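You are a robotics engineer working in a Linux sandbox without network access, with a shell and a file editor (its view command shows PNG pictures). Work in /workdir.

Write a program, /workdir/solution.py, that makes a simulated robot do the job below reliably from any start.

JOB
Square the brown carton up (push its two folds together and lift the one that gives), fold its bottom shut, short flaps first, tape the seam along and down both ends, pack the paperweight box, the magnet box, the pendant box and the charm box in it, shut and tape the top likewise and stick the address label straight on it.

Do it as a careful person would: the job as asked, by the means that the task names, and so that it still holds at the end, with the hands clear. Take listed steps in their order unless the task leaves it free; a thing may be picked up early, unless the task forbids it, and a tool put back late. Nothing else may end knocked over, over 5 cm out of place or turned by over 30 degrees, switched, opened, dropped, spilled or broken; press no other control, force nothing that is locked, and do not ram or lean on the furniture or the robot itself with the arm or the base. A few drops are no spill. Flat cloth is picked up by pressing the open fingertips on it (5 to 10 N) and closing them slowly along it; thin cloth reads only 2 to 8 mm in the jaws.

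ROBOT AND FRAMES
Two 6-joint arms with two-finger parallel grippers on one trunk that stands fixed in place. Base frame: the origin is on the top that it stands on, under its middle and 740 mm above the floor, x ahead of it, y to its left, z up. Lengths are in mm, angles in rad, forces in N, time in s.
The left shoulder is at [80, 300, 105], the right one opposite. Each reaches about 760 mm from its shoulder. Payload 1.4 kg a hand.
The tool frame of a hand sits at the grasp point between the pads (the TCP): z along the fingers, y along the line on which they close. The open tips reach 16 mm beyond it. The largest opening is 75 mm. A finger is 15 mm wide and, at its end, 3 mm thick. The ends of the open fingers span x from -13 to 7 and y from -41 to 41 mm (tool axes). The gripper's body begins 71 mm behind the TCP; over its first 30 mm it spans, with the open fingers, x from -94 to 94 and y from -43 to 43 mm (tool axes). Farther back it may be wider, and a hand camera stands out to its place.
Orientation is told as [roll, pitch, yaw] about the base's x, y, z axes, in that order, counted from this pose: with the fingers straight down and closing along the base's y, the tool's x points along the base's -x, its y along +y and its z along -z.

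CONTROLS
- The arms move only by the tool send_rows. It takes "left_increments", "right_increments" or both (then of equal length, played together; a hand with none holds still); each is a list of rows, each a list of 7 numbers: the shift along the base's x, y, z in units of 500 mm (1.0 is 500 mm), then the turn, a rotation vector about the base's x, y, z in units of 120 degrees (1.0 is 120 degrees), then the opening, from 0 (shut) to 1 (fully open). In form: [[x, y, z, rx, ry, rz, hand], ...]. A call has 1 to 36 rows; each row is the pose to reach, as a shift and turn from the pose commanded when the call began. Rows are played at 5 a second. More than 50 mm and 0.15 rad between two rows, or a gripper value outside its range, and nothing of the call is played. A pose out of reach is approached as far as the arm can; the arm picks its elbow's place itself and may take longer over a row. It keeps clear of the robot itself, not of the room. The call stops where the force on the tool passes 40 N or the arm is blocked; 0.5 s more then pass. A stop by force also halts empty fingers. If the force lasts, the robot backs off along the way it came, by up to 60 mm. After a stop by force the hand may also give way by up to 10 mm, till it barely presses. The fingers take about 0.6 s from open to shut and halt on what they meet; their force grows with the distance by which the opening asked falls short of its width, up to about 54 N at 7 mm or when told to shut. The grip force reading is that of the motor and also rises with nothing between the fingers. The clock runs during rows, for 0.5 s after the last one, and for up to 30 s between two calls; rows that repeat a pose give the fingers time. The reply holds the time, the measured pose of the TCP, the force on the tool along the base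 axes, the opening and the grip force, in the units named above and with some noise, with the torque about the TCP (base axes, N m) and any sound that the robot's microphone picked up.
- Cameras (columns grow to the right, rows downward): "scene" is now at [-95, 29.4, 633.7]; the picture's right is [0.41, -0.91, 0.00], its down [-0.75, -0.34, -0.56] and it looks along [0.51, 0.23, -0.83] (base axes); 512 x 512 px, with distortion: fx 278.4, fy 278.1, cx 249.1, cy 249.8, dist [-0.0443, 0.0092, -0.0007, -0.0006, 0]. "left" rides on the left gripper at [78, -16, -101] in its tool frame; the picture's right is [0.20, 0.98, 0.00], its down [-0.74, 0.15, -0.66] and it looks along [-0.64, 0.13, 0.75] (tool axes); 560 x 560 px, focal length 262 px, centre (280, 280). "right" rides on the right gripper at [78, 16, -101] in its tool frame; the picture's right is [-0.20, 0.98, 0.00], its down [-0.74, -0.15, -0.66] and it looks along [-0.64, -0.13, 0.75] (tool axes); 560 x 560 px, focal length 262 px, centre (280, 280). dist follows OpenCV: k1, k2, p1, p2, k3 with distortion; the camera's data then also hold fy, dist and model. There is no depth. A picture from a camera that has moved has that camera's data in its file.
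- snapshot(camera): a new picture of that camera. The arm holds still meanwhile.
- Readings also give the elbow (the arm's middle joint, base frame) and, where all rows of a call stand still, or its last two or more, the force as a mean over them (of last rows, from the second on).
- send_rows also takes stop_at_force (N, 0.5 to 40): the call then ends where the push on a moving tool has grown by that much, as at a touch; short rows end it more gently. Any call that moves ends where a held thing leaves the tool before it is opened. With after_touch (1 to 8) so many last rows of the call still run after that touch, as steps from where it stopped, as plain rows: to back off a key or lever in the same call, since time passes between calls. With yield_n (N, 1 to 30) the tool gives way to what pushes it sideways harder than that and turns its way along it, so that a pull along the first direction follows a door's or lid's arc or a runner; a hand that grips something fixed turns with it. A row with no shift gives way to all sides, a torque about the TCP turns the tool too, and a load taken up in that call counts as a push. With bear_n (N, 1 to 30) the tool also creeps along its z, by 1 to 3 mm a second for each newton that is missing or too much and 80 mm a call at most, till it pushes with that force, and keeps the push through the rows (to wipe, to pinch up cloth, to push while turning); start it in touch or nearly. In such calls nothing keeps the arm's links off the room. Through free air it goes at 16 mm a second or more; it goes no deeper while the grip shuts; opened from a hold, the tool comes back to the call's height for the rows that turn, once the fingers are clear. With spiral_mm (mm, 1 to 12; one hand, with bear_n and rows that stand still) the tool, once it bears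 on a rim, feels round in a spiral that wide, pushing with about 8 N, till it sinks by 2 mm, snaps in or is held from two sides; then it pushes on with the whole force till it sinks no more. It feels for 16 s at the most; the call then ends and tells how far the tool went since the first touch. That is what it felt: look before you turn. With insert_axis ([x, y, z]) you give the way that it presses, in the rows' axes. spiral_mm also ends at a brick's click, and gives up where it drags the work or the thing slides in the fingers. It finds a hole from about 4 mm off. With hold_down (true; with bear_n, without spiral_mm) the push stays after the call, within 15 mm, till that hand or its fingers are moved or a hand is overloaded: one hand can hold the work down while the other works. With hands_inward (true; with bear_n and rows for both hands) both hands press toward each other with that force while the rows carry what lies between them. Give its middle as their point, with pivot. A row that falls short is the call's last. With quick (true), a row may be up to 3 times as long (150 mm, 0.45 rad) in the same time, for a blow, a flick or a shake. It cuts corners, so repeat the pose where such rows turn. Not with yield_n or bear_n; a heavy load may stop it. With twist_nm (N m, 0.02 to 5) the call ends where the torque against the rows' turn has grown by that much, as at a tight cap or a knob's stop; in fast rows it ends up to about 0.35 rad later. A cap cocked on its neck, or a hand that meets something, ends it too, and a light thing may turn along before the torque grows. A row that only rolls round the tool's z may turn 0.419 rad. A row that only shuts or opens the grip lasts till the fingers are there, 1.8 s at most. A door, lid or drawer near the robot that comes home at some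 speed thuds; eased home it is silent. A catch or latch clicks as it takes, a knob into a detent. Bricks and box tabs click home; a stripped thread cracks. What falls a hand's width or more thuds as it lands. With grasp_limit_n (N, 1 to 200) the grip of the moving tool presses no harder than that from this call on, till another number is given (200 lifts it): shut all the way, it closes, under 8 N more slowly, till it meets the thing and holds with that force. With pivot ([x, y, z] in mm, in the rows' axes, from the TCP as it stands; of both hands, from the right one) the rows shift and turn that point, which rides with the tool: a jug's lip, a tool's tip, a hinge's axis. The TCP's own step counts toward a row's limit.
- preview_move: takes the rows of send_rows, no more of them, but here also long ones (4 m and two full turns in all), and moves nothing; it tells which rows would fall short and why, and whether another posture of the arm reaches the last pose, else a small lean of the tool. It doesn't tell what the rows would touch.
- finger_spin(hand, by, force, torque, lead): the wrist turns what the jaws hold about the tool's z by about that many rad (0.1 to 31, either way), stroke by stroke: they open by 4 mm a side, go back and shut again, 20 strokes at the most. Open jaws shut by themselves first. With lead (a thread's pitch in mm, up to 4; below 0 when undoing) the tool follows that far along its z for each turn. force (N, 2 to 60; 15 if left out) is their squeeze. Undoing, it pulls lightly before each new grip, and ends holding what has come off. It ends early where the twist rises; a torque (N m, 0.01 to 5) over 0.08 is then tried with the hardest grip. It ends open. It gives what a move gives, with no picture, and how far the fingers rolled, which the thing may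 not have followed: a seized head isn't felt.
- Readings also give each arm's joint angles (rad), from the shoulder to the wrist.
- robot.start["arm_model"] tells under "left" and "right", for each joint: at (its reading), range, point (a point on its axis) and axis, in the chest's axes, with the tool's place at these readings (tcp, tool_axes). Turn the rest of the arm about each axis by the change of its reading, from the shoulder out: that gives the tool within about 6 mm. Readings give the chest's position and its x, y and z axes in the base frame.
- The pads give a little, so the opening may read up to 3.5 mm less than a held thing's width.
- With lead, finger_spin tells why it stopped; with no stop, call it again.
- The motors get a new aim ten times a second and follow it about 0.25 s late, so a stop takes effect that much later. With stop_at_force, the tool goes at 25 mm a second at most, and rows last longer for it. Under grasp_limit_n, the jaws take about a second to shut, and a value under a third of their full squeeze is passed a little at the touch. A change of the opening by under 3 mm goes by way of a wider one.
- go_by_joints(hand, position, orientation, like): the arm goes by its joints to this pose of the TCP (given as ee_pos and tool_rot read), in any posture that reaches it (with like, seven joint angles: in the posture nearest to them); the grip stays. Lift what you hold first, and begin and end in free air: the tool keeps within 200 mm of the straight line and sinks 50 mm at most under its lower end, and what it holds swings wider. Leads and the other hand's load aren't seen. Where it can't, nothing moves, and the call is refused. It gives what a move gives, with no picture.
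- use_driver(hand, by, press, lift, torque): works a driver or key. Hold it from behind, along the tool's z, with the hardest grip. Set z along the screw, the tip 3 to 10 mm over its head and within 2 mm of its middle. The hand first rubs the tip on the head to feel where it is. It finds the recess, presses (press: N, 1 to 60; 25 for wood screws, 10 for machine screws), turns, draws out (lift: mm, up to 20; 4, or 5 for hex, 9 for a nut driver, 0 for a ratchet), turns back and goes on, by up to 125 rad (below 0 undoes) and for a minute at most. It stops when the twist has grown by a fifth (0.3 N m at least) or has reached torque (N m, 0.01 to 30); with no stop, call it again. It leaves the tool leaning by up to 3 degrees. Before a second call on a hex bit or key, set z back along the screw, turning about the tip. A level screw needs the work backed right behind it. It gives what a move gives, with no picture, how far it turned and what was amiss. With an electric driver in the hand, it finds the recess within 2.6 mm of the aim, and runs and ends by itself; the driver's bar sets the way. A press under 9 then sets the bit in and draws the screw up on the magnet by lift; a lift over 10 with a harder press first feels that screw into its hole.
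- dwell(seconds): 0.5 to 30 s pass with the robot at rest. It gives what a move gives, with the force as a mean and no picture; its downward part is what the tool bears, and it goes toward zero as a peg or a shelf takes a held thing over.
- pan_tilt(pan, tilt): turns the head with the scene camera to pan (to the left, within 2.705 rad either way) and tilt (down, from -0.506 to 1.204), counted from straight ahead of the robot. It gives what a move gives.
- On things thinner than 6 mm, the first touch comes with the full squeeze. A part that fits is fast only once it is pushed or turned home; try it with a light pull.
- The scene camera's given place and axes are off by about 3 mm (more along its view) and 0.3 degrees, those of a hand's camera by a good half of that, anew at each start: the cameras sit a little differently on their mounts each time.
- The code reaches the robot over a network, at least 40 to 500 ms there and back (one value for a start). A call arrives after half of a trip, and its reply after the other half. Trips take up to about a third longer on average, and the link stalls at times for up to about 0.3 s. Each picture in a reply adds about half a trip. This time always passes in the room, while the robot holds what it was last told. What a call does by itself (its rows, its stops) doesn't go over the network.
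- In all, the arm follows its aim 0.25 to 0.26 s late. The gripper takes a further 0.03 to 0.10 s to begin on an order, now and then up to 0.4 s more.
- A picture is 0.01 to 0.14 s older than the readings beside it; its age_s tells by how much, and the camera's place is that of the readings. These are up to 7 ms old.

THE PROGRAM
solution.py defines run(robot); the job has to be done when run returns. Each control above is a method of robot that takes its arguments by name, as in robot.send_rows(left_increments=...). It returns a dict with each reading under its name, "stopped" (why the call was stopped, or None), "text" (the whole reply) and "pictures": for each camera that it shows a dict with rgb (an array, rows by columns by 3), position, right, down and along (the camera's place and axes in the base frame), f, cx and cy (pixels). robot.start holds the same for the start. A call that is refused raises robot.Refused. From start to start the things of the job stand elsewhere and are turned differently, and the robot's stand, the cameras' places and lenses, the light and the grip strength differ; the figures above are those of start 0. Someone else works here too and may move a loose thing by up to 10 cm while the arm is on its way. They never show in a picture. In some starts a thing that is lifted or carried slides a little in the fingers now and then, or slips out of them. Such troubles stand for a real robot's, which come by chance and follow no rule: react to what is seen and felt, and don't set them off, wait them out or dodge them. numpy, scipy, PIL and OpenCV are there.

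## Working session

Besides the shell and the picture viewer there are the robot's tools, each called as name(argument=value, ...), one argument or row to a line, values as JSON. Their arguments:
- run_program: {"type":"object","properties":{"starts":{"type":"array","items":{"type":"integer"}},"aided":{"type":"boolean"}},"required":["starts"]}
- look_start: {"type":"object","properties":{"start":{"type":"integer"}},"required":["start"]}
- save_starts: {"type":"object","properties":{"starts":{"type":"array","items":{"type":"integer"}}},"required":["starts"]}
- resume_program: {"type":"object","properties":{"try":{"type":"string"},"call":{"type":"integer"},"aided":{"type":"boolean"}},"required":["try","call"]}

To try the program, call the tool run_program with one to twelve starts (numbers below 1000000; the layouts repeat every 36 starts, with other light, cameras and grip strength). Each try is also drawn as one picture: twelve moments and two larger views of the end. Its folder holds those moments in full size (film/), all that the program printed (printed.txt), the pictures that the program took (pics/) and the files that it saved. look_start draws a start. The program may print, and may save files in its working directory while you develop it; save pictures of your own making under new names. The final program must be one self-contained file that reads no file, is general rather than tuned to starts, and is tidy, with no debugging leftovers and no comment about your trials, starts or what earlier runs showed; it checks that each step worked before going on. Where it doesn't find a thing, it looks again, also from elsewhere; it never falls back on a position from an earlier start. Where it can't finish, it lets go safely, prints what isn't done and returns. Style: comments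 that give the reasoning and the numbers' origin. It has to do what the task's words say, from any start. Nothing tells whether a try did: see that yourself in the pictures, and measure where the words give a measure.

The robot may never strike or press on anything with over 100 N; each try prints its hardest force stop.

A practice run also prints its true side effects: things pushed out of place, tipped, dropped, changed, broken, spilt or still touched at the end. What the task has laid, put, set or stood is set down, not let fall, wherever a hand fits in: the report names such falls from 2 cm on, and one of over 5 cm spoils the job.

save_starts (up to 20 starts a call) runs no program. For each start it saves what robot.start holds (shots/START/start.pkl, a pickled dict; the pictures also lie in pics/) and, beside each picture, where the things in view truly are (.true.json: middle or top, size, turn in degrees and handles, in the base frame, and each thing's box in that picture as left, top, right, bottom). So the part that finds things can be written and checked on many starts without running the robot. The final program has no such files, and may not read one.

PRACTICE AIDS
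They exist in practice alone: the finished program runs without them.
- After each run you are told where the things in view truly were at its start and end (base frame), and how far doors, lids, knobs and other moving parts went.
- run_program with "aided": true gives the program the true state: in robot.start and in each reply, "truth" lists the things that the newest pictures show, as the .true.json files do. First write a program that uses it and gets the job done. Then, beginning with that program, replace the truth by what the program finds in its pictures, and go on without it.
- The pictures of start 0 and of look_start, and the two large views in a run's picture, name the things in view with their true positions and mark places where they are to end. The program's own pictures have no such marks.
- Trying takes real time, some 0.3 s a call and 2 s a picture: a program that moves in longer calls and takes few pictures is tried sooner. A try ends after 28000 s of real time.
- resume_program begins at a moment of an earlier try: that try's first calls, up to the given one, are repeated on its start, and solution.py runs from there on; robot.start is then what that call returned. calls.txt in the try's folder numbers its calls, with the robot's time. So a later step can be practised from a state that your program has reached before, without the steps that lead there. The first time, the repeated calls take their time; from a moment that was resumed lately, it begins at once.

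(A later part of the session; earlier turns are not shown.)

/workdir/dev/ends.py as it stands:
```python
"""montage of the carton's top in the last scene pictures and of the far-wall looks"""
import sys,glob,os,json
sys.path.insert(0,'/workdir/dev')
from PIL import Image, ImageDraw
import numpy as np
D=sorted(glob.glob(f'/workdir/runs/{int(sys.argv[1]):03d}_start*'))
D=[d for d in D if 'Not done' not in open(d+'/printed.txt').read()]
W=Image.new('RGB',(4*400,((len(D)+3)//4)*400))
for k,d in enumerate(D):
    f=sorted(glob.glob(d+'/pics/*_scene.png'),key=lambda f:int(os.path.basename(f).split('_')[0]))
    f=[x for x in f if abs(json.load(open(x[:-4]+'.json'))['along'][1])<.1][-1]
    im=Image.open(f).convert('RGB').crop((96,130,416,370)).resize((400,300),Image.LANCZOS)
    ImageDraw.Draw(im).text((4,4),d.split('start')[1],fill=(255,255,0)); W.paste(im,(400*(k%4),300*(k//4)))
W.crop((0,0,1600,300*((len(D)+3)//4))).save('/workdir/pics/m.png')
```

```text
truly, at the start (base frame, mm): brown carton middle [247.0, -187.0, 2.0], turned 98.0 degrees; paperweight box middle [182.0, -502.0, 28.0], turned -129.0 degrees; brown carton inside top [292.0, -181.0, 74.0], turned 98.0 degrees; magnet box middle [115.0, -576.0, 28.0], turned -137.0 degrees; pendant box middle [257.0, -568.0, 28.0], turned -134.0 degrees; charm box middle [190.0, -643.0, 28.0], turned -126.0 degrees; address label middle [277.0, 312.0, 75.0], turned 121.0 degrees; brown carton left bottom flap middle [333.0, -205.0, 8.0], turned to 0.0 degrees (shut 90.0, open 0.0); label feeder middle [254.0, 299.0, 38.0], turned 121.0 degrees; brown carton front bottom flap middle [333.0, -175.0, 2.0], turned to 0.0 degrees (shut 90.0, open 0.0); brown carton left wall middle [252.0, -217.0, 8.0], turned to 2.0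 degrees (shut 90.0, open 0.0); brown carton left top flap middle [170.0, -229.0, 8.0], turned to 0.0 degrees (shut 90.0, open 0.0); brown carton front top flap middle [162.0, -199.0, 2.0], turned to 0.0 degrees (shut 90.0, open 0.0); red tape gun middle [208.0, 115.0, 29.0], turned -175.0 degrees; brown carton back bottom flap middle [313.0, -37.0, 11.0], turned to 0.0 degrees (shut 90.0, open 0.0); brown carton back wall middle [228.0, -49.0, 11.0], turned to 178.0 degrees (shut 90.0, open 0.0)
truly, at the end (base frame, mm): address label middle [295.0, -24.0, 106.0], turned 100.0 degrees; label feeder middle [254.0, 299.0, 38.0], turned 121.0 degrees; goods board middle [186.0, -572.0, 4.0], turned -132.0 degrees; brown carton front top flap middle [303.0, -61.0, 103.0], turned to 90.3 degrees (shut 90.0, open 0.0); red tape gun middle [206.0, 113.0, 29.0], turned -176.0 degrees; brown carton right top flap middle [229.0, -36.0, 98.0], turned to 91.9 degrees (shut 90.0, open 0.0); brown carton back wall middle [279.0, 44.0, 52.0], turned to 92.8 degrees (shut 90.0, open 0.0); brown carton back top flap middle [285.0, 9.0, 103.0], turned to 89.9 degrees (shut 90.0, open 0.0); brown carton right wall middle [194.0, -43.0, 52.0], turned to 87.2 degrees (shut 90.0, open 0.0)
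truly, parts that move: brown carton left bottom flap turns from 90 (shut) to 0 (open) degrees: 0 at the start, 0 to 172 on the way, 89.7 at the end; brown carton front bottom flap turns from 90 (shut) to 0 (open) degrees: 0 at the start, -1.5 to 90.4 on the way, 90.1 at the end; brown carton left wall turns from 90 (shut) to 0 (open) degrees: 2 at the start, 2 to 135 on the way, 87.2 at the end; brown carton left top flap turns from 90 (shut) to 0 (open) degrees: 0 at the start, -1.5 to 129.1 on the way, 90 at the end; brown carton front top flap turns from 90 (shut) to 0 (open) degrees: 0 at the start, 0 to 90.4 on the way, 90.3 at the end; brown carton back bottom flap turns from 90 (shut) to 0 (open) degrees: 0 at the start, -1.5 to 90.5 on the way, 90 at the end; brown carton back wall turns from 90 (shut) to 0 (open) degrees: 178 at the start, 45 to 178 on the way, 92.8 at the end; brown carton back top flap turns from 90 (shut) to 0 (open) degrees: 0 at the start, -1.8 to 90.1 on the way, 89.9 at the end
While packing the goods: the charm box has moved.

start 3184: the program ran to its end; ended at 982 s after 557 calls; force stops 0; side effects: none; picture: runs/117_start3184/film.png
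truly, at the start (base frame, mm): paperweight box middle [281.0, -750.0, 28.0], turned 52.0 degrees; brown carton inside top [302.0, -388.0, 74.0], turned 87.0 degrees; magnet box middle [347.0, -674.0, 28.0], turned 44.0 degrees; pendant box middle [205.0, -684.0, 28.0], turned 47.0 degrees; charm box middle [271.0, -608.0, 28.0], turned 55.0 degrees; address label middle [308.0, 125.0, 75.0], turned 90.0 degrees; brown carton back bottom flap middle [350.0, -250.0, 11.0], turned to 0.0 degrees (shut 90.0, open 0.0); brown carton front bottom flap middle [343.0, -390.0, 2.0], turned to 0.0 degrees (shut 90.0, open 0.0); brown carton left bottom flap middle [338.0, -420.0, 8.0], turned to 0.0 degrees (shut 90.0, open 0.0); brown carton back wall middle [264.0, -246.0, 11.0], turned to 178.0 degrees (shut 90.0, open 0.0); brown carton left wall middle [256.0, -416.0, 8.0], turned to 2.0 degrees (shut 90.0, open 0.0); label feeder middle [282.0, 125.0, 38.0], turned 90.0 degrees; brown carton back top flap middle [178.0, -242.0, 11.0], turned to 0.0 degrees (shut 90.0, open 0.0); brown carton front top flap middle [171.0, -381.0, 2.0], turned to 0.0 degrees (shut 90.0, open 0.0); brown carton left top flap middle [173.0, -412.0, 8.0], turned to 0.0 degrees (shut 90.0, open 0.0); red tape gun middle [242.0, -15.0, 29.0], turned 180.0 degrees
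truly, at the end (base frame, mm): brown carton middle [319.0, -265.0, 52.0], turned -169.0 degrees; address label middle [301.0, -192.0, 106.0], turned 101.0 degrees; brown carton front top flap middle [312.0, -229.0, 103.0], turned to 90.3 degrees (shut 90.0, open 0.0); brown carton right top flap middle [237.0, -206.0, 98.0], turned to 92.0 degrees (shut 90.0, open 0.0); brown carton left top flap middle [368.0, -184.0, 99.0], turned to 90.0 degrees (shut 90.0, open 0.0); brown carton back top flap middle [293.0, -160.0, 103.0], turned to 89.8 degrees (shut 90.0, open 0.0); brown carton right wall middle [202.0, -214.0, 52.0], turned to 87.3 degrees (shut 90.0, open 0.0); brown carton left wall middle [403.0, -175.0, 52.0], turned to 87.3 degrees (shut 90.0, open 0.0); brown carton back wall middle [286.0, -125.0, 52.0], turned to 92.7 degrees (shut 90.0, open 0.0); brown carton back bottom flap middle [293.0, -160.0, 2.0], turned to 90.0 degrees (shut 90.0, open 0.0); label feeder middle [282.0, 125.0, 38.0], turned 90.0 degrees; goods board middle [276.0, -679.0, 4.0], turned 49.0 degrees
truly, parts that move: brown carton back bottom flap turns from 90 (shut) to 0 (open) degrees: 0 at the start, -0.7 to 90.5 on the way, 90 at the end; brown carton front bottom flap turns from 90 (shut) to 0 (open) degrees: 0 at the start, -0.3 to 90.5 on the way, 90 at the end; brown carton left bottom flap turns from 90 (shut) to 0 (open) degrees: 0 at the start, 0 to 172 on the way, 89.7 at the end; brown carton back wall turns from 90 (shut) to 0 (open) degrees: 178 at the start, 45 to 178 on the way, 92.7 at the end; brown carton left wall turns from 90 (shut) to 0 (open) degrees: 2 at the start, 2 to 135 on the way, 87.3 at the end; brown carton back top flap turns from 90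 (shut) to 0 (open) degrees: 0 at the start, -1.1 to 90.1 on the way, 89.8 at the end; brown carton front top flap turns from 90 (shut) to 0 (open) degrees: 0 at the start, -0.1 to 90.4 on the way, 90.3 at the end; brown carton left top flap turns from 90 (shut) to 0 (open) degrees: 0 at the start, -2 to 123.4 on the way, 90 at the end

start 3215: the program ran to its end; ended at 1042 s after 678 calls; force stops 0; side effects: none; picture: runs/117_start3215/film.png
truly, at the start (base frame, mm): brown carton middle [201.0, 216.0, 2.0], turned 77.0 degrees; paperweight box middle [230.0, -116.0, 28.0], turned 82.0 degrees; brown carton inside top [244.0, 206.0, 74.0], turned 77.0 degrees; magnet box middle [249.0, -18.0, 28.0], turned 74.0 degrees; pendant box middle [131.0, -97.0, 28.0], turned 77.0 degrees; charm box middle [150.0, 1.0, 28.0], turned 85.0 degrees; address label middle [237.0, 704.0, 75.0], turned 82.0 degrees; brown carton back bottom flap middle [317.0, 333.0, 11.0], turned to 0.0 degrees (shut 90.0, open 0.0); brown carton front bottom flap middle [285.0, 197.0, 2.0], turned to 0.0 degrees (shut 90.0, open 0.0); brown carton back wall middle [233.0, 353.0, 11.0], turned to 178.0 degrees (shut 90.0, open 0.0); brown carton left bottom flap middle [274.0, 168.0, 8.0], turned to 0.0 degrees (shut 90.0, open 0.0); brown carton left wall middle [194.0, 187.0, 8.0], turned to 2.0 degrees (shut 90.0, open 0.0); brown carton back top flap middle [149.0, 372.0, 11.0], turned to 0.0 degrees (shut 90.0, open 0.0); brown carton front top flap middle [117.0, 236.0, 2.0], turned to 0.0 degrees (shut 90.0, open 0.0); brown carton left top flap middle [114.0, 206.0, 8.0], turned to 0.0 degrees (shut 90.0, open 0.0); goods board middle [190.0, -58.0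, 4.0], turned 79.0 degrees
truly, at the end (base frame, mm): brown carton middle [306.0, 111.0, 52.0], turned -169.0 degrees; address label middle [283.0, 184.0, 105.0], turned -80.0 degrees; brown carton back top flap middle [281.0, 216.0, 103.0], turned to 90.0 degrees (shut 90.0, open 0.0); brown carton back wall middle [274.0, 251.0, 52.0], turned to 91.8 degrees (shut 90.0, open 0.0); brown carton right top flap middle [225.0, 169.0, 99.0], turned to 90.4 degrees (shut 90.0, open 0.0); brown carton front top flap middle [299.0, 146.0, 103.0], turned to 90.3 degrees (shut 90.0, open 0.0); red tape gun middle [131.0, 522.0, 29.0], turned -177.0 degrees; brown carton right wall middle [190.0, 161.0, 52.0], turned to 88.2 degrees (shut 90.0, open 0.0); label feeder middle [212.0, 707.0, 38.0], turned 82.0 degrees; goods board middle [192.0, -56.0, 4.0], turned 79.0 degrees
truly, parts that move: brown carton back bottom flap turns from 90 (shut) to 0 (open) degrees: 0 at the start, 0 to 90.4 on the way, 90 at the end; brown carton front bottom flap turns from 90 (shut) to 0 (open) degrees: 0 at the start, -0.3 to 90.4 on the way, 90 at the end; brown carton back wall turns from 90 (shut) to 0 (open) degrees: 178 at the start, 45 to 178 on the way, 91.8 at the end; brown carton left bottom flap turns from 90 (shut) to 0 (open) degrees: 0 at the start, 0 to 172 on the way, 89.7 at the end; brown carton left wall turns from 90 (shut) to 0 (open) degrees: 2 at the start, 2 to 135 on the way, 88.2 at the end; brown carton back top flap turns from 90 (shut) to 0 (open) degrees: 0 at the start, -0.8 to 90.3 on the way, 90 at the end; brown carton front top flap turns from 90 (shut) to 0 (open) degrees: 0 at the start, -2.9 to 90.4 on the way, 90.3 at the end; brown carton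 left top flap turns from 90 (shut) to 0 (open) degrees: 0 at the start, -1.5 to 131.2 on the way, 90 at the end
While packing the goods: a move ended early (stopped in row 4 (right hand): the held thing left the tool; the commanded pose is now the measured one).
While taping the top: a move ended early (stopped in row 1 (left hand): the held thing left the tool; the commanded pose is now the measured one).

start 3268: the program ran to its end; ended at 909 s after 561 calls; force stops 0; side effects: none; picture: runs/117_start3268/film.png
truly, at the start (base frame, mm): paperweight box middle [199.0, -18.0, 28.0], turned -87.0 degrees; brown carton inside top [235.0, 188.0, 74.0], turned 103.0 degrees; magnet box middle [199.0, -118.0, 28.0], turned -95.0 degrees; pendant box middle [299.0, -18.0, 28.0], turned -92.0 degrees; charm box middle [299.0, -118.0, 28.0], turned -84.0 degrees; address label middle [230.0, 631.0, 75.0], turned 58.0 degrees; brown carton back bottom flap middle [245.0, 334.0, 11.0], turned to 0.0 degrees (shut 90.0, open 0.0); brown carton front bottom flap middle [276.0, 198.0, 2.0], turned to 0.0 degrees (shut 90.0, open 0.0); brown carton left bottom flap middle [279.0, 167.0, 8.0], turned to 0.0 degrees (shut 90.0, open 0.0); brown carton back wall middle [161.0, 315.0, 11.0], turned to 178.0 degrees (shut 90.0, open 0.0); brown carton left wall middle [199.0, 149.0, 8.0], turned to 2.0 degrees (shut 90.0, open 0.0); goods board middle [249.0, -68.0, 4.0], turned -90.0 degrees; red tape gun middle [152.0, 472.0, 29.0], turned 177.0 degrees; brown carton back top flap middle [77.0, 295.0, 11.0], turned to 0.0 degrees (shut 90.0, open 0.0); brown carton front top flap middle [108.0, 159.0, 2.0], turned to 0.0 degrees (shut 90.0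, open 0.0); brown carton left top flap middle [118.0, 131.0, 8.0], turned to 0.0 degrees (shut 90.0, open 0.0)
truly, at the end (base frame, mm): brown carton middle [296.0, 101.0, 52.0], turned -169.0 degrees; address label middle [275.0, 172.0, 105.0], turned -77.0 degrees; brown carton back top flap middle [272.0, 206.0, 103.0], turned to 90.1 degrees (shut 90.0, open 0.0); red tape gun middle [144.0, 476.0, 29.0], turned 176.0 degrees; brown carton right top flap middle [215.0, 158.0, 99.0], turned to 91.0 degrees (shut 90.0, open 0.0); brown carton front top flap middle [289.0, 136.0, 103.0], turned to 90.3 degrees (shut 90.0, open 0.0); label feeder middle [208.0, 645.0, 38.0], turned 58.0 degrees; brown carton right wall middle [181.0, 151.0, 52.0], turned to 88.5 degrees (shut 90.0, open 0.0); goods board middle [253.0, -74.0, 4.0], turned -91.0 degrees
truly, parts that move: brown carton back bottom flap turns from 90 (shut) to 0 (open) degrees: 0 at the start, 0 to 90.4 on the way, 90 at the end; brown carton front bottom flap turns from 90 (shut) to 0 (open) degrees: 0 at the start, -0.4 to 90.4 on the way, 90.1 at the end; brown carton left bottom flap turns from 90 (shut) to 0 (open) degrees: 0 at the start, 0 to 171.8 on the way, 89.7 at the end; brown carton back wall turns from 90 (shut) to 0 (open) degrees: 178 at the start, 45 to 178 on the way, 91.5 at the end; brown carton left wall turns from 90 (shut) to 0 (open) degrees: 2 at the start, 2 to 135 on the way, 88.5 at the end; brown carton back top flap turns from 90 (shut) to 0 (open) degrees: 0 at the start, -0.6 to 90.3 on the way, 90.1 at the end; brown carton front top flap turns from 90 (shut) to 0 (open) degrees: 0 at the start, -3 to 90.4 on the way, 90.3 at the end; brown carton left top flap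 turns from 90 (shut) to 0 (open) degrees: 0 at the start, -1.6 to 130.7 on the way, 90 at the end

start 3283: the program ran to its end; ended at 898 s after 541 calls; force stops 0; side effects: none; picture: runs/117_start3283/film.png
truly, at the start (base frame, mm): paperweight box middle [257.0, -174.0, 28.0], turned 68.0 degrees; brown carton inside top [297.0, 210.0, 74.0], turned 92.0 degrees; magnet box middle [299.0, -83.0, 28.0], turned 60.0 degrees; pendant box middle [166.0, -132.0, 28.0], turned 63.0 degrees; charm box middle [208.0, -41.0, 28.0], turned 71.0 degrees; address label middle [243.0, 685.0, 75.0], turned 84.0 degrees; brown carton back bottom flap middle [334.0, 351.0, 11.0], turned to 0.0 degrees (shut 90.0, open 0.0); brown carton front bottom flap middle [339.0, 211.0, 2.0], turned to 0.0 degrees (shut 90.0, open 0.0); brown carton left bottom flap middle [336.0, 181.0, 8.0], turned to 0.0 degrees (shut 90.0, open 0.0); brown carton back wall middle [248.0, 348.0, 11.0], turned to 178.0 degrees (shut 90.0, open 0.0); brown carton left wall middle [254.0, 178.0, 8.0], turned to 2.0 degrees (shut 90.0, open 0.0); brown carton back top flap middle [161.0, 345.0, 11.0], turned to 0.0 degrees (shut 90.0, open 0.0); brown carton front top flap middle [166.0, 205.0, 2.0], turned to 0.0 degrees (shut 90.0, open 0.0); brown carton left top flap middle [171.0, 175.0, 8.0], turned to 0.0 degrees (shut 90.0, open 0.0); goods board middle [233.0, -108.0, 4.0], turned 65.0 degrees; red tape gun middle [187.0, 518.0, 29.0], turned 175.0 degrees
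truly, at the end (base frame, mm): brown carton middle [311.0, 87.0, 52.0], turned -167.0 degrees; address label middle [292.0, 162.0, 105.0], turned -78.0 degrees; brown carton back top flap middle [282.0, 191.0, 103.0], turned to 90.2 degrees (shut 90.0, open 0.0); brown carton back wall middle [274.0, 226.0, 52.0], turned to 91.8 degrees (shut 90.0, open 0.0); red tape gun middle [188.0, 523.0, 29.0], turned 175.0 degrees; brown carton right top flap middle [228.0, 142.0, 98.0], turned to 91.2 degrees (shut 90.0, open 0.0); brown carton front top flap middle [303.0, 122.0, 103.0], turned to 90.3 degrees (shut 90.0, open 0.0); label feeder middle [217.0, 688.0, 38.0], turned 84.0 degrees; brown carton right wall middle [194.0, 133.0, 52.0], turned to 88.2 degrees (shut 90.0, open 0.0); goods board middle [231.0, -117.0, 4.0], turned 66.0 degrees
truly, parts that move: brown carton back bottom flap turns from 90 (shut) to 0 (open) degrees: 0 at the start, -0.2 to 90.4 on the way, 90 at the end; brown carton front bottom flap turns from 90 (shut) to 0 (open) degrees: 0 at the start, -0.1 to 90.4 on the way, 90 at the end; brown carton left bottom flap turns from 90 (shut) to 0 (open) degrees: 0 at the start, 0 to 171.7 on the way, 89.7 at the end; brown carton back wall turns from 90 (shut) to 0 (open) degrees: 178 at the start, 45 to 178 on the way, 91.8 at the end; brown carton left wall turns from 90 (shut) to 0 (open) degrees: 2 at the start, 2 to 135 on the way, 88.2 at the end; brown carton back top flap turns from 90 (shut) to 0 (open) degrees: 0 at the start, -0.5 to 90.4 on the way, 90.2 at the end; brown carton front top flap turns from 90 (shut) to 0 (open) degrees: 0 at the start, -0.5 to 90.4 on the way, 90.3 at the end; brown carton left top flap turns from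 90 (shut) to 0 (open) degrees: 0 at the start, -1.5 to 128.8 on the way, 90 at the end

start 3331: the program ran to its end; ended at 1015 s after 547 calls; force stops 0; side effects: none; picture: runs/117_start3331/film.png
truly, at the start (base frame, mm): paperweight box middle [323.0, -124.0, 28.0], turned 159.0 degrees; brown carton inside top [284.0, 143.0, 74.0], turned 101.0 degrees; magnet box middle [232.0, -84.0, 28.0], turned 151.0 degrees; pendant box middle [283.0, -216.0, 28.0], turned 154.0 degrees; charm box middle [191.0, -175.0, 28.0], turned 162.0 degrees; address label middle [242.0, 586.0, 75.0], turned 76.0 degrees; brown carton back bottom flap middle [297.0, 288.0, 11.0], turned to 0.0 degrees (shut 90.0, open 0.0); brown carton front bottom flap middle [324.0, 151.0, 2.0], turned to 0.0 degrees (shut 90.0, open 0.0); brown carton back wall middle [212.0, 271.0, 11.0], turned to 178.0 degrees (shut 90.0, open 0.0); brown carton left bottom flap middle [327.0, 121.0, 8.0], turned to 0.0 degrees (shut 90.0, open 0.0); goods board middle [257.0, -150.0, 4.0], turned 156.0 degrees; red tape gun middle [214.0, 436.0, 29.0], turned -178.0 degrees; brown carton left wall middle [246.0, 104.0, 8.0], turned to 2.0 degrees (shut 90.0, open 0.0); brown carton back top flap middle [128.0, 254.0, 11.0], turned to 0.0 degrees (shut 90.0, open 0.0); brown carton front top flap middle [155.0, 117.0, 2.0], turned to 0.0 degrees (shut 90.0, open 0.0); brown carton left top flap middle [165.0, 88.0, 8.0], turned to 0.0 degrees (shut 90.0, open 0.0)
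truly, at the end (base frame, mm): brown carton middle [308.0, 56.0, 52.0], turned -168.0 degrees; address label middle [289.0, 130.0, 106.0], turned -80.0 degrees; red tape gun middle [208.0, 441.0, 29.0], turned -177.0 degrees; brown carton back top flap middle [282.0, 161.0, 103.0], turned to 89.9 degrees (shut 90.0, open 0.0); brown carton back wall middle [274.0, 196.0, 52.0], turned to 91.9 degrees (shut 90.0, open 0.0); label feeder middle [217.0, 592.0, 38.0], turned 77.0 degrees; brown carton right top flap middle [226.0, 113.0, 98.0], turned to 91.9 degrees (shut 90.0, open 0.0); goods board middle [255.0, -161.0, 4.0], turned 156.0 degrees; brown carton front top flap middle [301.0, 91.0, 103.0], turned to 90.3 degrees (shut 90.0, open 0.0); brown carton right wall middle [192.0, 105.0, 52.0], turned to 88.1 degrees (shut 90.0, open 0.0)
truly, parts that move: brown carton back bottom flap turns from 90 (shut) to 0 (open) degrees: 0 at the start, -0.4 to 90.4 on the way, 90 at the end; brown carton front bottom flap turns from 90 (shut) to 0 (open) degrees: 0 at the start, -0.1 to 90.4 on the way, 90.1 at the end; brown carton back wall turns from 90 (shut) to 0 (open) degrees: 178 at the start, 45 to 178 on the way, 91.9 at the end; brown carton left bottom flap turns from 90 (shut) to 0 (open) degrees: 0 at the start, 0 to 172 on the way, 89.7 at the end; brown carton left wall turns from 90 (shut) to 0 (open) degrees: 2 at the start, 2 to 135 on the way, 88.1 at the end; brown carton back top flap turns from 90 (shut) to 0 (open) degrees: 0 at the start, 0 to 90.1 on the way, 89.9 at the end; brown carton front top flap turns from 90 (shut) to 0 (open) degrees: 0 at the start, -0.1 to 90.4 on the way, 90.3 at the end; brown carton left top flap turns from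 90 (shut) to 0 (open) degrees: 0 at the start, -1.6 to 130.6 on the way, 90 at the end

start 3372: the program ran to its end; ended at 869 s after 538 calls; force stops 0; side effects: none; picture: runs/117_start3372/film.png
truly, at the start (base frame, mm): paperweight box middle [266.0, -74.0, 28.0], turned -164.0 degrees; brown carton inside top [271.0, 214.0, 74.0], turned 102.0 degrees; magnet box middle [169.0, -96.0, 28.0], turned -172.0 degrees; pendant box middle [288.0, -172.0, 28.0], turned -169.0 degrees; charm box middle [191.0, -194.0, 28.0], turned -161.0 degrees; address label middle [302.0, 705.0, 75.0], turned 84.0 degrees; brown carton front bottom flap middle [312.0, 223.0, 2.0], turned to 0.0 degrees (shut 90.0, open 0.0); brown carton back bottom flap middle [282.0, 360.0, 11.0], turned to 0.0 degrees (shut 90.0, open 0.0); brown carton left bottom flap middle [315.0, 193.0, 8.0], turned to 0.0 degrees (shut 90.0, open 0.0); brown carton left wall middle [234.0, 176.0, 8.0], turned to 2.0 degrees (shut 90.0, open 0.0); brown carton back wall middle [198.0, 342.0, 11.0], turned to 178.0 degrees (shut 90.0, open 0.0); goods board middle [229.0, -134.0, 4.0], turned -167.0 degrees; brown carton front top flap middle [143.0, 187.0, 2.0], turned to 0.0 degrees (shut 90.0, open 0.0); brown carton left top flap middle [154.0, 158.0, 8.0], turned to 0.0 degrees (shut 90.0, open 0.0); brown carton back top flap middle [114.0, 323.0, 11.0], turned to 0.0 degrees (shut 90.0, open 0.0); red tape gun middle [194.0, 521.0, 29.0], turned -168.0 degrees
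truly, at the end (base frame, mm): brown carton middle [310.0, 42.0, 52.0], turned -168.0 degrees; address label middle [288.0, 116.0, 107.0], turned -80.0 degrees; red tape gun middle [177.0, 523.0, 29.0], turned -166.0 degrees; brown carton back top flap middle [282.0, 147.0, 103.0], turned to 89.7 degrees (shut 90.0, open 0.0); brown carton back wall middle [275.0, 182.0, 52.0], turned to 91.9 degrees (shut 90.0, open 0.0); brown carton right top flap middle [227.0, 99.0, 98.0], turned to 91.5 degrees (shut 90.0, open 0.0); label feeder middle [276.0, 708.0, 38.0], turned 84.0 degrees; brown carton front top flap middle [302.0, 77.0, 103.0], turned to 90.3 degrees (shut 90.0, open 0.0); goods board middle [235.0, -142.0, 4.0], turned -167.0 degrees; brown carton right wall middle [193.0, 90.0, 52.0], turned to 88.1 degrees (shut 90.0, open 0.0)
truly, parts that move: brown carton front bottom flap turns from 90 (shut) to 0 (open) degrees: 0 at the start, 0 to 90.4 on the way, 90.1 at the end; brown carton back bottom flap turns from 90 (shut) to 0 (open) degrees: 0 at the start, -0.4 to 90.3 on the way, 90 at the end; brown carton left bottom flap turns from 90 (shut) to 0 (open) degrees: 0 at the start, 0 to 172 on the way, 89.7 at the end; brown carton left wall turns from 90 (shut) to 0 (open) degrees: 2 at the start, 2 to 135 on the way, 88.2 at the end; brown carton back wall turns from 90 (shut) to 0 (open) degrees: 178 at the start, 45 to 178 on the way, 91.9 at the end; brown carton front top flap turns from 90 (shut) to 0 (open) degrees: 0 at the start, -0.4 to 90.4 on the way, 90.3 at the end; brown carton left top flap turns from 90 (shut) to 0 (open) degrees: 0 at the start, -1.5 to 128.3 on the way, 90 at the end; brown carton back top flap turns from 90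 (shut) to 0 (open) degrees: 0 at the start, -1.1 to 89.9 on the way, 89.7 at the end

start 3385: the program ran to its end; ended at 989 s after 546 calls; force stops 0; side effects: none; picture: runs/117_start3385/film.png
truly, at the start (base frame, mm): paperweight box middle [243.0, -108.0, 28.0], turned -104.0 degrees; brown carton inside top [307.0, 225.0, 74.0], turned 119.0 degrees; magnet box middle [214.0, -203.0, 28.0], turned -112.0 degrees; pendant box middle [339.0, -136.0, 28.0], turned -109.0 degrees; charm box middle [310.0, -232.0, 28.0], turned -101.0 degrees; address label middle [277.0, 712.0, 75.0], turned 128.0 degrees; brown carton front bottom flap middle [344.0, 245.0, 2.0], turned to 0.0 degrees (shut 90.0, open 0.0); brown carton left bottom flap middle [355.0, 217.0, 8.0], turned to 0.0 degrees (shut 90.0, open 0.0); brown carton back bottom flap middle [277.0, 368.0, 11.0], turned to 0.0 degrees (shut 90.0, open 0.0); brown carton left wall middle [283.0, 178.0, 8.0], turned to 2.0 degrees (shut 90.0, open 0.0); goods board middle [277.0, -170.0, 4.0], turned -107.0 degrees; brown carton back wall middle [201.0, 327.0, 11.0], turned to 178.0 degrees (shut 90.0, open 0.0); brown carton left top flap middle [210.0, 138.0, 8.0], turned to 0.0 degrees (shut 90.0, open 0.0); brown carton front top flap middle [192.0, 163.0, 2.0], turned to 0.0 degrees (shut 90.0, open 0.0); red tape gun middle [254.0, 518.0, 29.0], turned -178.0 degrees; brown carton back top flap middle [125.0, 285.0, 11.0], turned to 0.0 degrees (shut 90.0, open 0.0)
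truly, at the end (base frame, mm): brown carton middle [308.0, 30.0, 52.0], turned -168.0 degrees; address label middle [285.0, 101.0, 105.0], turned -77.0 degrees; red tape gun middle [250.0, 524.0, 29.0], turned -178.0 degrees; brown carton back wall middle [273.0, 169.0, 52.0], turned to 92.8 degrees (shut 90.0, open 0.0); brown carton back top flap middle [280.0, 134.0, 103.0], turned to 90.1 degrees (shut 90.0, open 0.0); goods board middle [278.0, -170.0, 4.0], turned -106.0 degrees; label feeder middle [256.0, 696.0, 38.0], turned 128.0 degrees; brown carton right top flap middle [226.0, 88.0, 98.0], turned to 92.1 degrees (shut 90.0, open 0.0); brown carton front top flap middle [301.0, 65.0, 103.0], turned to 90.3 degrees (shut 90.0, open 0.0); brown carton right wall middle [191.0, 79.0, 52.0], turned to 87.2 degrees (shut 90.0, open 0.0)
truly, parts that move: brown carton front bottom flap turns from 90 (shut) to 0 (open) degrees: 0 at the start, 0 to 90.4 on the way, 90 at the end; brown carton left bottom flap turns from 90 (shut) to 0 (open) degrees: 0 at the start, 0 to 172 on the way, 89.7 at the end; brown carton back bottom flap turns from 90 (shut) to 0 (open) degrees: 0 at the start, -0.2 to 90.4 on the way, 90 at the end; brown carton left wall turns from 90 (shut) to 0 (open) degrees: 2 at the start, 2 to 135 on the way, 87.2 at the end; brown carton back wall turns from 90 (shut) to 0 (open) degrees: 178 at the start, 45 to 178 on the way, 92.8 at the end; brown carton left top flap turns from 90 (shut) to 0 (open) degrees: 0 at the start, -1.7 to 131 on the way, 90 at the end; brown carton front top flap turns from 90 (shut) to 0 (open) degrees: 0 at the start, -0.1 to 90.4 on the way, 90.3 at the end; brown carton back top flap turns from 90 (shut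) to 0 (open) degrees: 0 at the start, -0.4 to 90.3 on the way, 90.1 at the end

start 3446: the program ran to its end; ended at 863 s after 543 calls; force stops 0; side effects: none; picture: runs/117_start3446/film.png
truly, at the start (base frame, mm): paperweight box middle [297.0, -145.0, 28.0], turned 76.0 degrees; brown carton inside top [272.0, 210.0, 74.0], turned 90.0 degrees; magnet box middle [325.0, -49.0, 28.0], turned 68.0 degrees; pendant box middle [201.0, -117.0, 28.0], turned 71.0 degrees; charm box middle [229.0, -21.0, 28.0], turned 79.0 degrees; address label middle [258.0, 675.0, 75.0], turned 90.0 degrees; brown carton back bottom flap middle [313.0, 350.0, 11.0], turned to 0.0 degrees (shut 90.0, open 0.0); brown carton front bottom flap middle [313.0, 210.0, 2.0], turned to 0.0 degrees (shut 90.0, open 0.0); brown carton left bottom flap middle [309.0, 180.0, 8.0], turned to 0.0 degrees (shut 90.0, open 0.0); brown carton back wall middle [227.0, 350.0, 11.0], turned to 178.0 degrees (shut 90.0, open 0.0); brown carton left wall middle [227.0, 180.0, 8.0], turned to 2.0 degrees (shut 90.0, open 0.0); goods board middle [263.0, -83.0, 4.0], turned 73.0 degrees; brown carton back top flap middle [141.0, 350.0, 11.0], turned to 0.0 degrees (shut 90.0, open 0.0); brown carton front top flap middle [141.0, 210.0, 2.0], turned to 0.0 degrees (shut 90.0, open 0.0); brown carton left top flap middle [145.0, 180.0, 8.0], turned to 0.0 degrees (shut 90.0, open 0.0); red tape gun middle [192.0, 535.0, 29.0], turned 180.0 degrees
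truly, at the end (base frame, mm): brown carton middle [308.0, 108.0, 52.0], turned -170.0 degrees; address label middle [289.0, 182.0, 105.0], turned -85.0 degrees; brown carton back top flap middle [283.0, 213.0, 103.0], turned to 90.2 degrees (shut 90.0, open 0.0); brown carton back wall middle [277.0, 248.0, 52.0], turned to 92.7 degrees (shut 90.0, open 0.0); red tape gun middle [195.0, 538.0, 29.0], turned 180.0 degrees; brown carton right top flap middle [227.0, 168.0, 98.0], turned to 91.5 degrees (shut 90.0, open 0.0); brown carton front top flap middle [302.0, 143.0, 103.0], turned to 90.3 degrees (shut 90.0, open 0.0); brown carton right wall middle [192.0, 161.0, 52.0], turned to 87.3 degrees (shut 90.0, open 0.0); label feeder middle [232.0, 675.0, 38.0], turned 90.0 degrees; goods board middle [266.0, -91.0, 4.0], turned 73.0 degrees
truly, parts that move: brown carton back bottom flap turns from 90 (shut) to 0 (open) degrees: 0 at the start, -0.4 to 90.4 on the way, 90 at the end; brown carton front bottom flap turns from 90 (shut) to 0 (open) degrees: 0 at the start, 0 to 90.4 on the way, 90.1 at the end; brown carton left bottom flap turns from 90 (shut) to 0 (open) degrees: 0 at the start, 0 to 172 on the way, 89.8 at the end; brown carton back wall turns from 90 (shut) to 0 (open) degrees: 178 at the start, 45 to 178 on the way, 92.7 at the end; brown carton left wall turns from 90 (shut) to 0 (open) degrees: 2 at the start, 2 to 135 on the way, 87.3 at the end; brown carton back top flap turns from 90 (shut) to 0 (open) degrees: 0 at the start, -1.1 to 90.3 on the way, 90.2 at the end; brown carton front top flap turns from 90 (shut) to 0 (open) degrees: 0 at the start, -0.6 to 90.4 on the way, 90.3 at the end; brown carton left top flap turns from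 90 (shut) to 0 (open) degrees: 0 at the start, -1.5 to 131.9 on the way, 90 at the end
```

```bash
cd /workdir && cmp solution.py sol_117.py && python dev/ends.py 117 && ls runs | tail -15
```

```text
114_start32
115_start1325
116_start1325
117_start3053
117_start3094
117_start3128
117_start3145
117_start3184
117_start3215
117_start3268
117_start3283
117_start3331
117_start3372
117_start3385
117_start3446
```

View /workdir/pics/m.png

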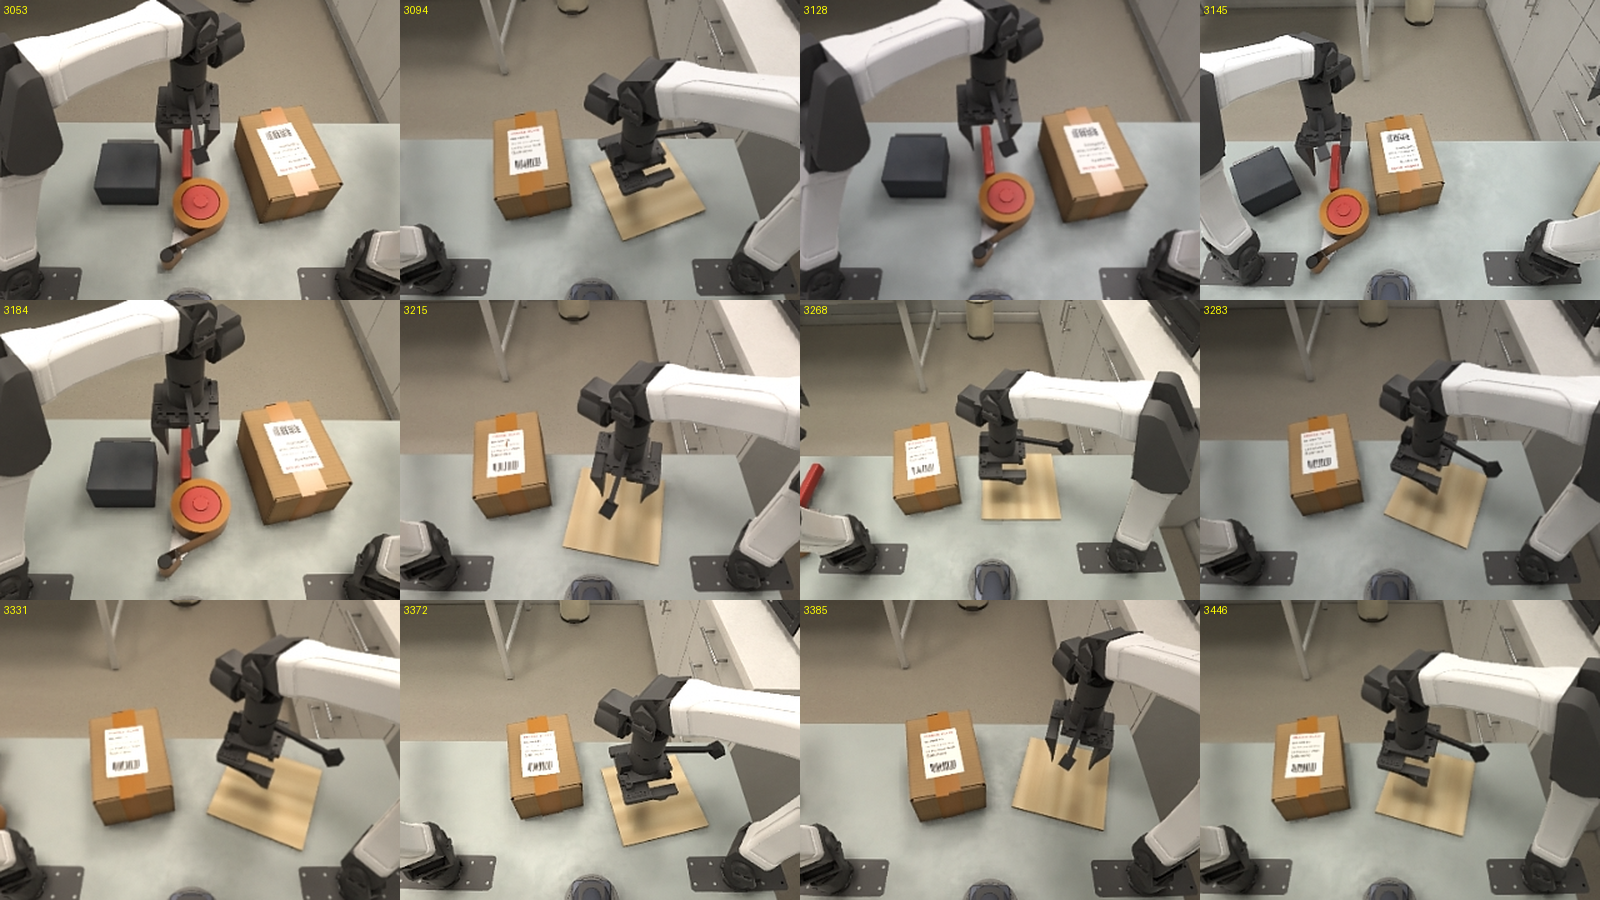

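```bash
cd /workdir && cat dev/ends.py; ls runs/117_start3053; cat runs/117_start3053/printed.txt; echo ----; cat runs/117_start3215/printed.txt
```

```text
"""montage of the carton's top in the last scene pictures and of the far-wall looks"""
import sys,glob,os,json
sys.path.insert(0,'/workdir/dev')
from PIL import Image, ImageDraw
import numpy as np
D=sorted(glob.glob(f'/workdir/runs/{int(sys.argv[1]):03d}_start*'))
D=[d for d in D if 'Not done' not in open(d+'/printed.txt').read()]
W=Image.new('RGB',(4*400,((len(D)+3)//4)*400))
for k,d in enumerate(D):
    f=sorted(glob.glob(d+'/pics/*_scene.png'),key=lambda f:int(os.path.basename(f).split('_')[0]))
    f=[x for x in f if abs(json.load(open(x[:-4]+'.json'))['along'][1])<.1][-1]
    im=Image.open(f).convert('RGB').crop((96,130,416,370)).resize((400,300),Image.LANCZOS)
    ImageDraw.Draw(im).text((4,4),d.split('start')[1],fill=(255,255,0)); W.paste(im,(400*(k%4),300*(k//4)))
W.crop((0,0,1600,300*((len(D)+3)//4))).save('/workdir/pics/m.png')
calls.txt
film
film.png
pics
printed.txt
solution.py
While squaring the carton up: the fold has slipped away.
While putting the board and the gun back: a move ended early (stopped in row 11 (left hand): the force on the tool passed its limit at 43 N (the readings are from after the stop); the commanded pose is now the measured one).
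----
While packing the goods: a move ended early (stopped in row 4 (right hand): the held thing left the tool; the commanded pose is now the measured one).
While taping the top: a move ended early (stopped in row 1 (left hand): the held thing left the tool; the commanded pose is now the measured one).
```

View /workdir/runs/117_start3053/film.png

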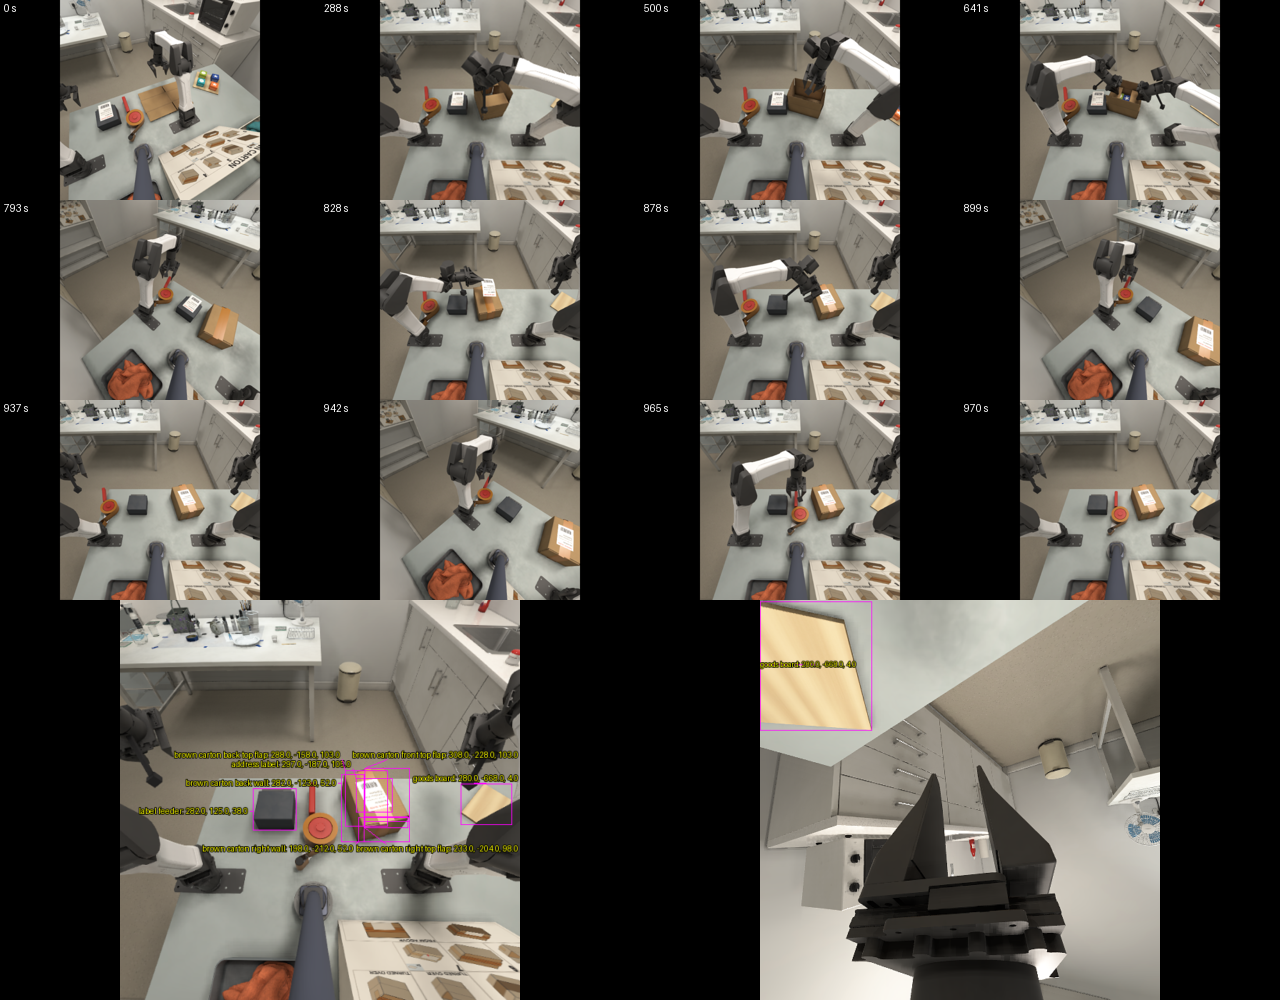

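View /workdir/runs/117_start3215/film.png

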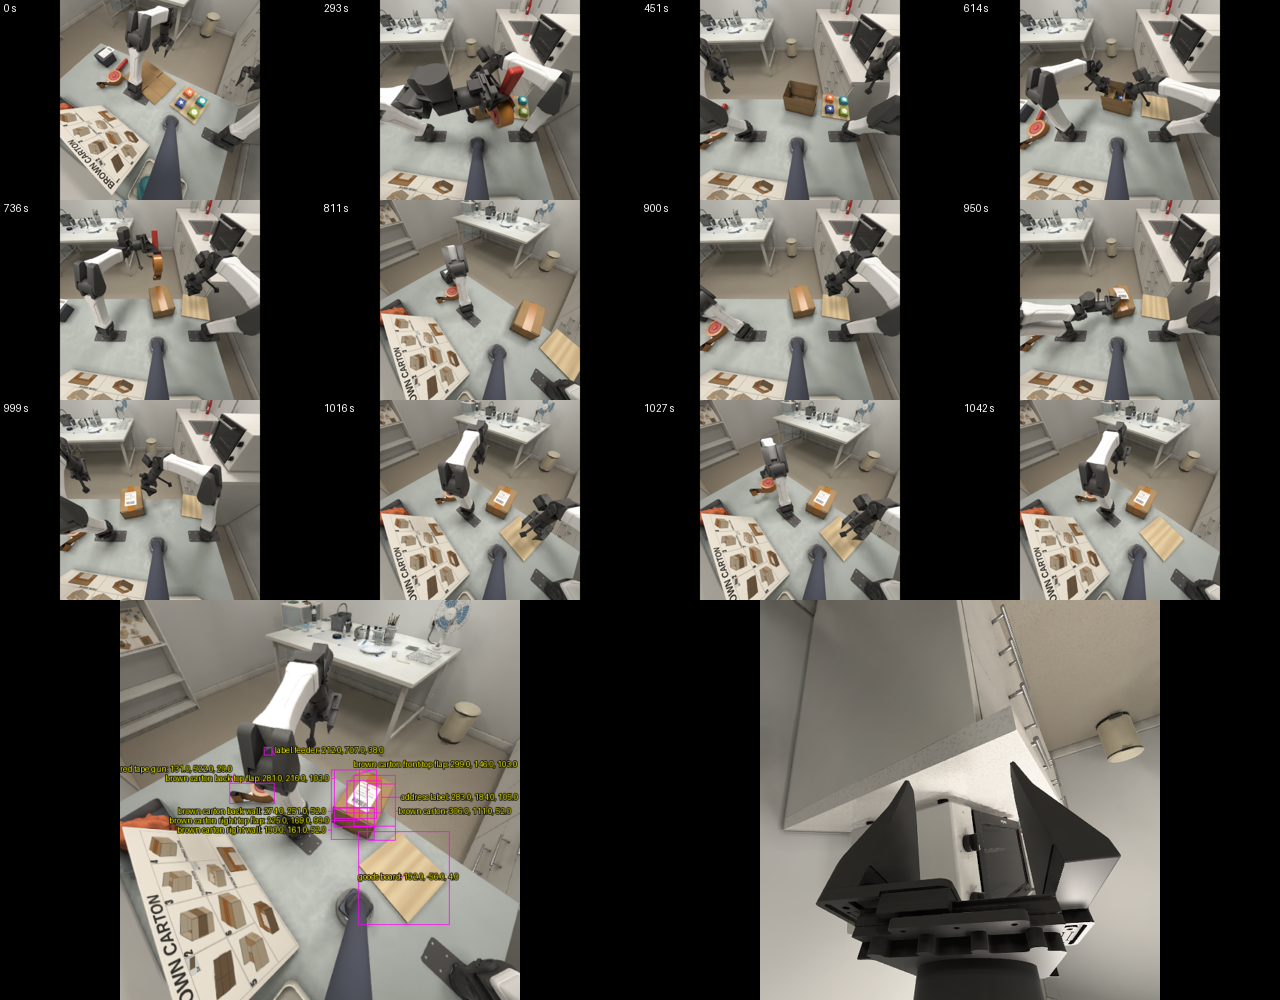

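```bash
cd /workdir && tail -45 runs/117_start3053/calls.txt | cut -c1-220; echo; grep -n -i "left the tool\|stopped" runs/117_start3215/calls.txt | cut -c1-220 | head -20
```

```text
570 922.3 s send_rows
571 924.1 s send_rows
572 925.6 s send_rows
573 927.2 s pan_tilt
574 927.3 s snapshot
575 927.5 s snapshot
576 929.3 s send_rows
577 930.2 s send_rows
578 932.3 s pan_tilt
579 932.4 s snapshot
580 934.6 s pan_tilt
581 934.8 s snapshot
582 936.5 s pan_tilt
583 936.6 s snapshot
584 937.9 s snapshot
585 939.7 s pan_tilt
586 939.8 s snapshot
587 941.5 s send_rows
588 941.7 s snapshot
589 942.0 s snapshot
590 943.0 s send_rows
591 944.0 s send_rows
592 944.8 s send_rows
593 945.0 s snapshot
594 945.1 s snapshot
595 946.7 s send_rows
596 947.7 s send_rows
597 949.9 s send_rows
598 951.5 s send_rows
599 951.6 s snapshot
600 951.8 s snapshot
601 955.3 s send_rows
602 957.1 s send_rows
603 957.9 s send_rows
604 959.1 s send_rows
605 960.2 s send_rows
606 962.2 s send_rows
607 963.7 s send_rows
608 965.3 s pan_tilt
609 965.5 s snapshot
610 965.6 s snapshot
611 965.9 s snapshot
612 966.1 s snapshot
613 969.1 s send_rows
614 969.9 s send_rows
```

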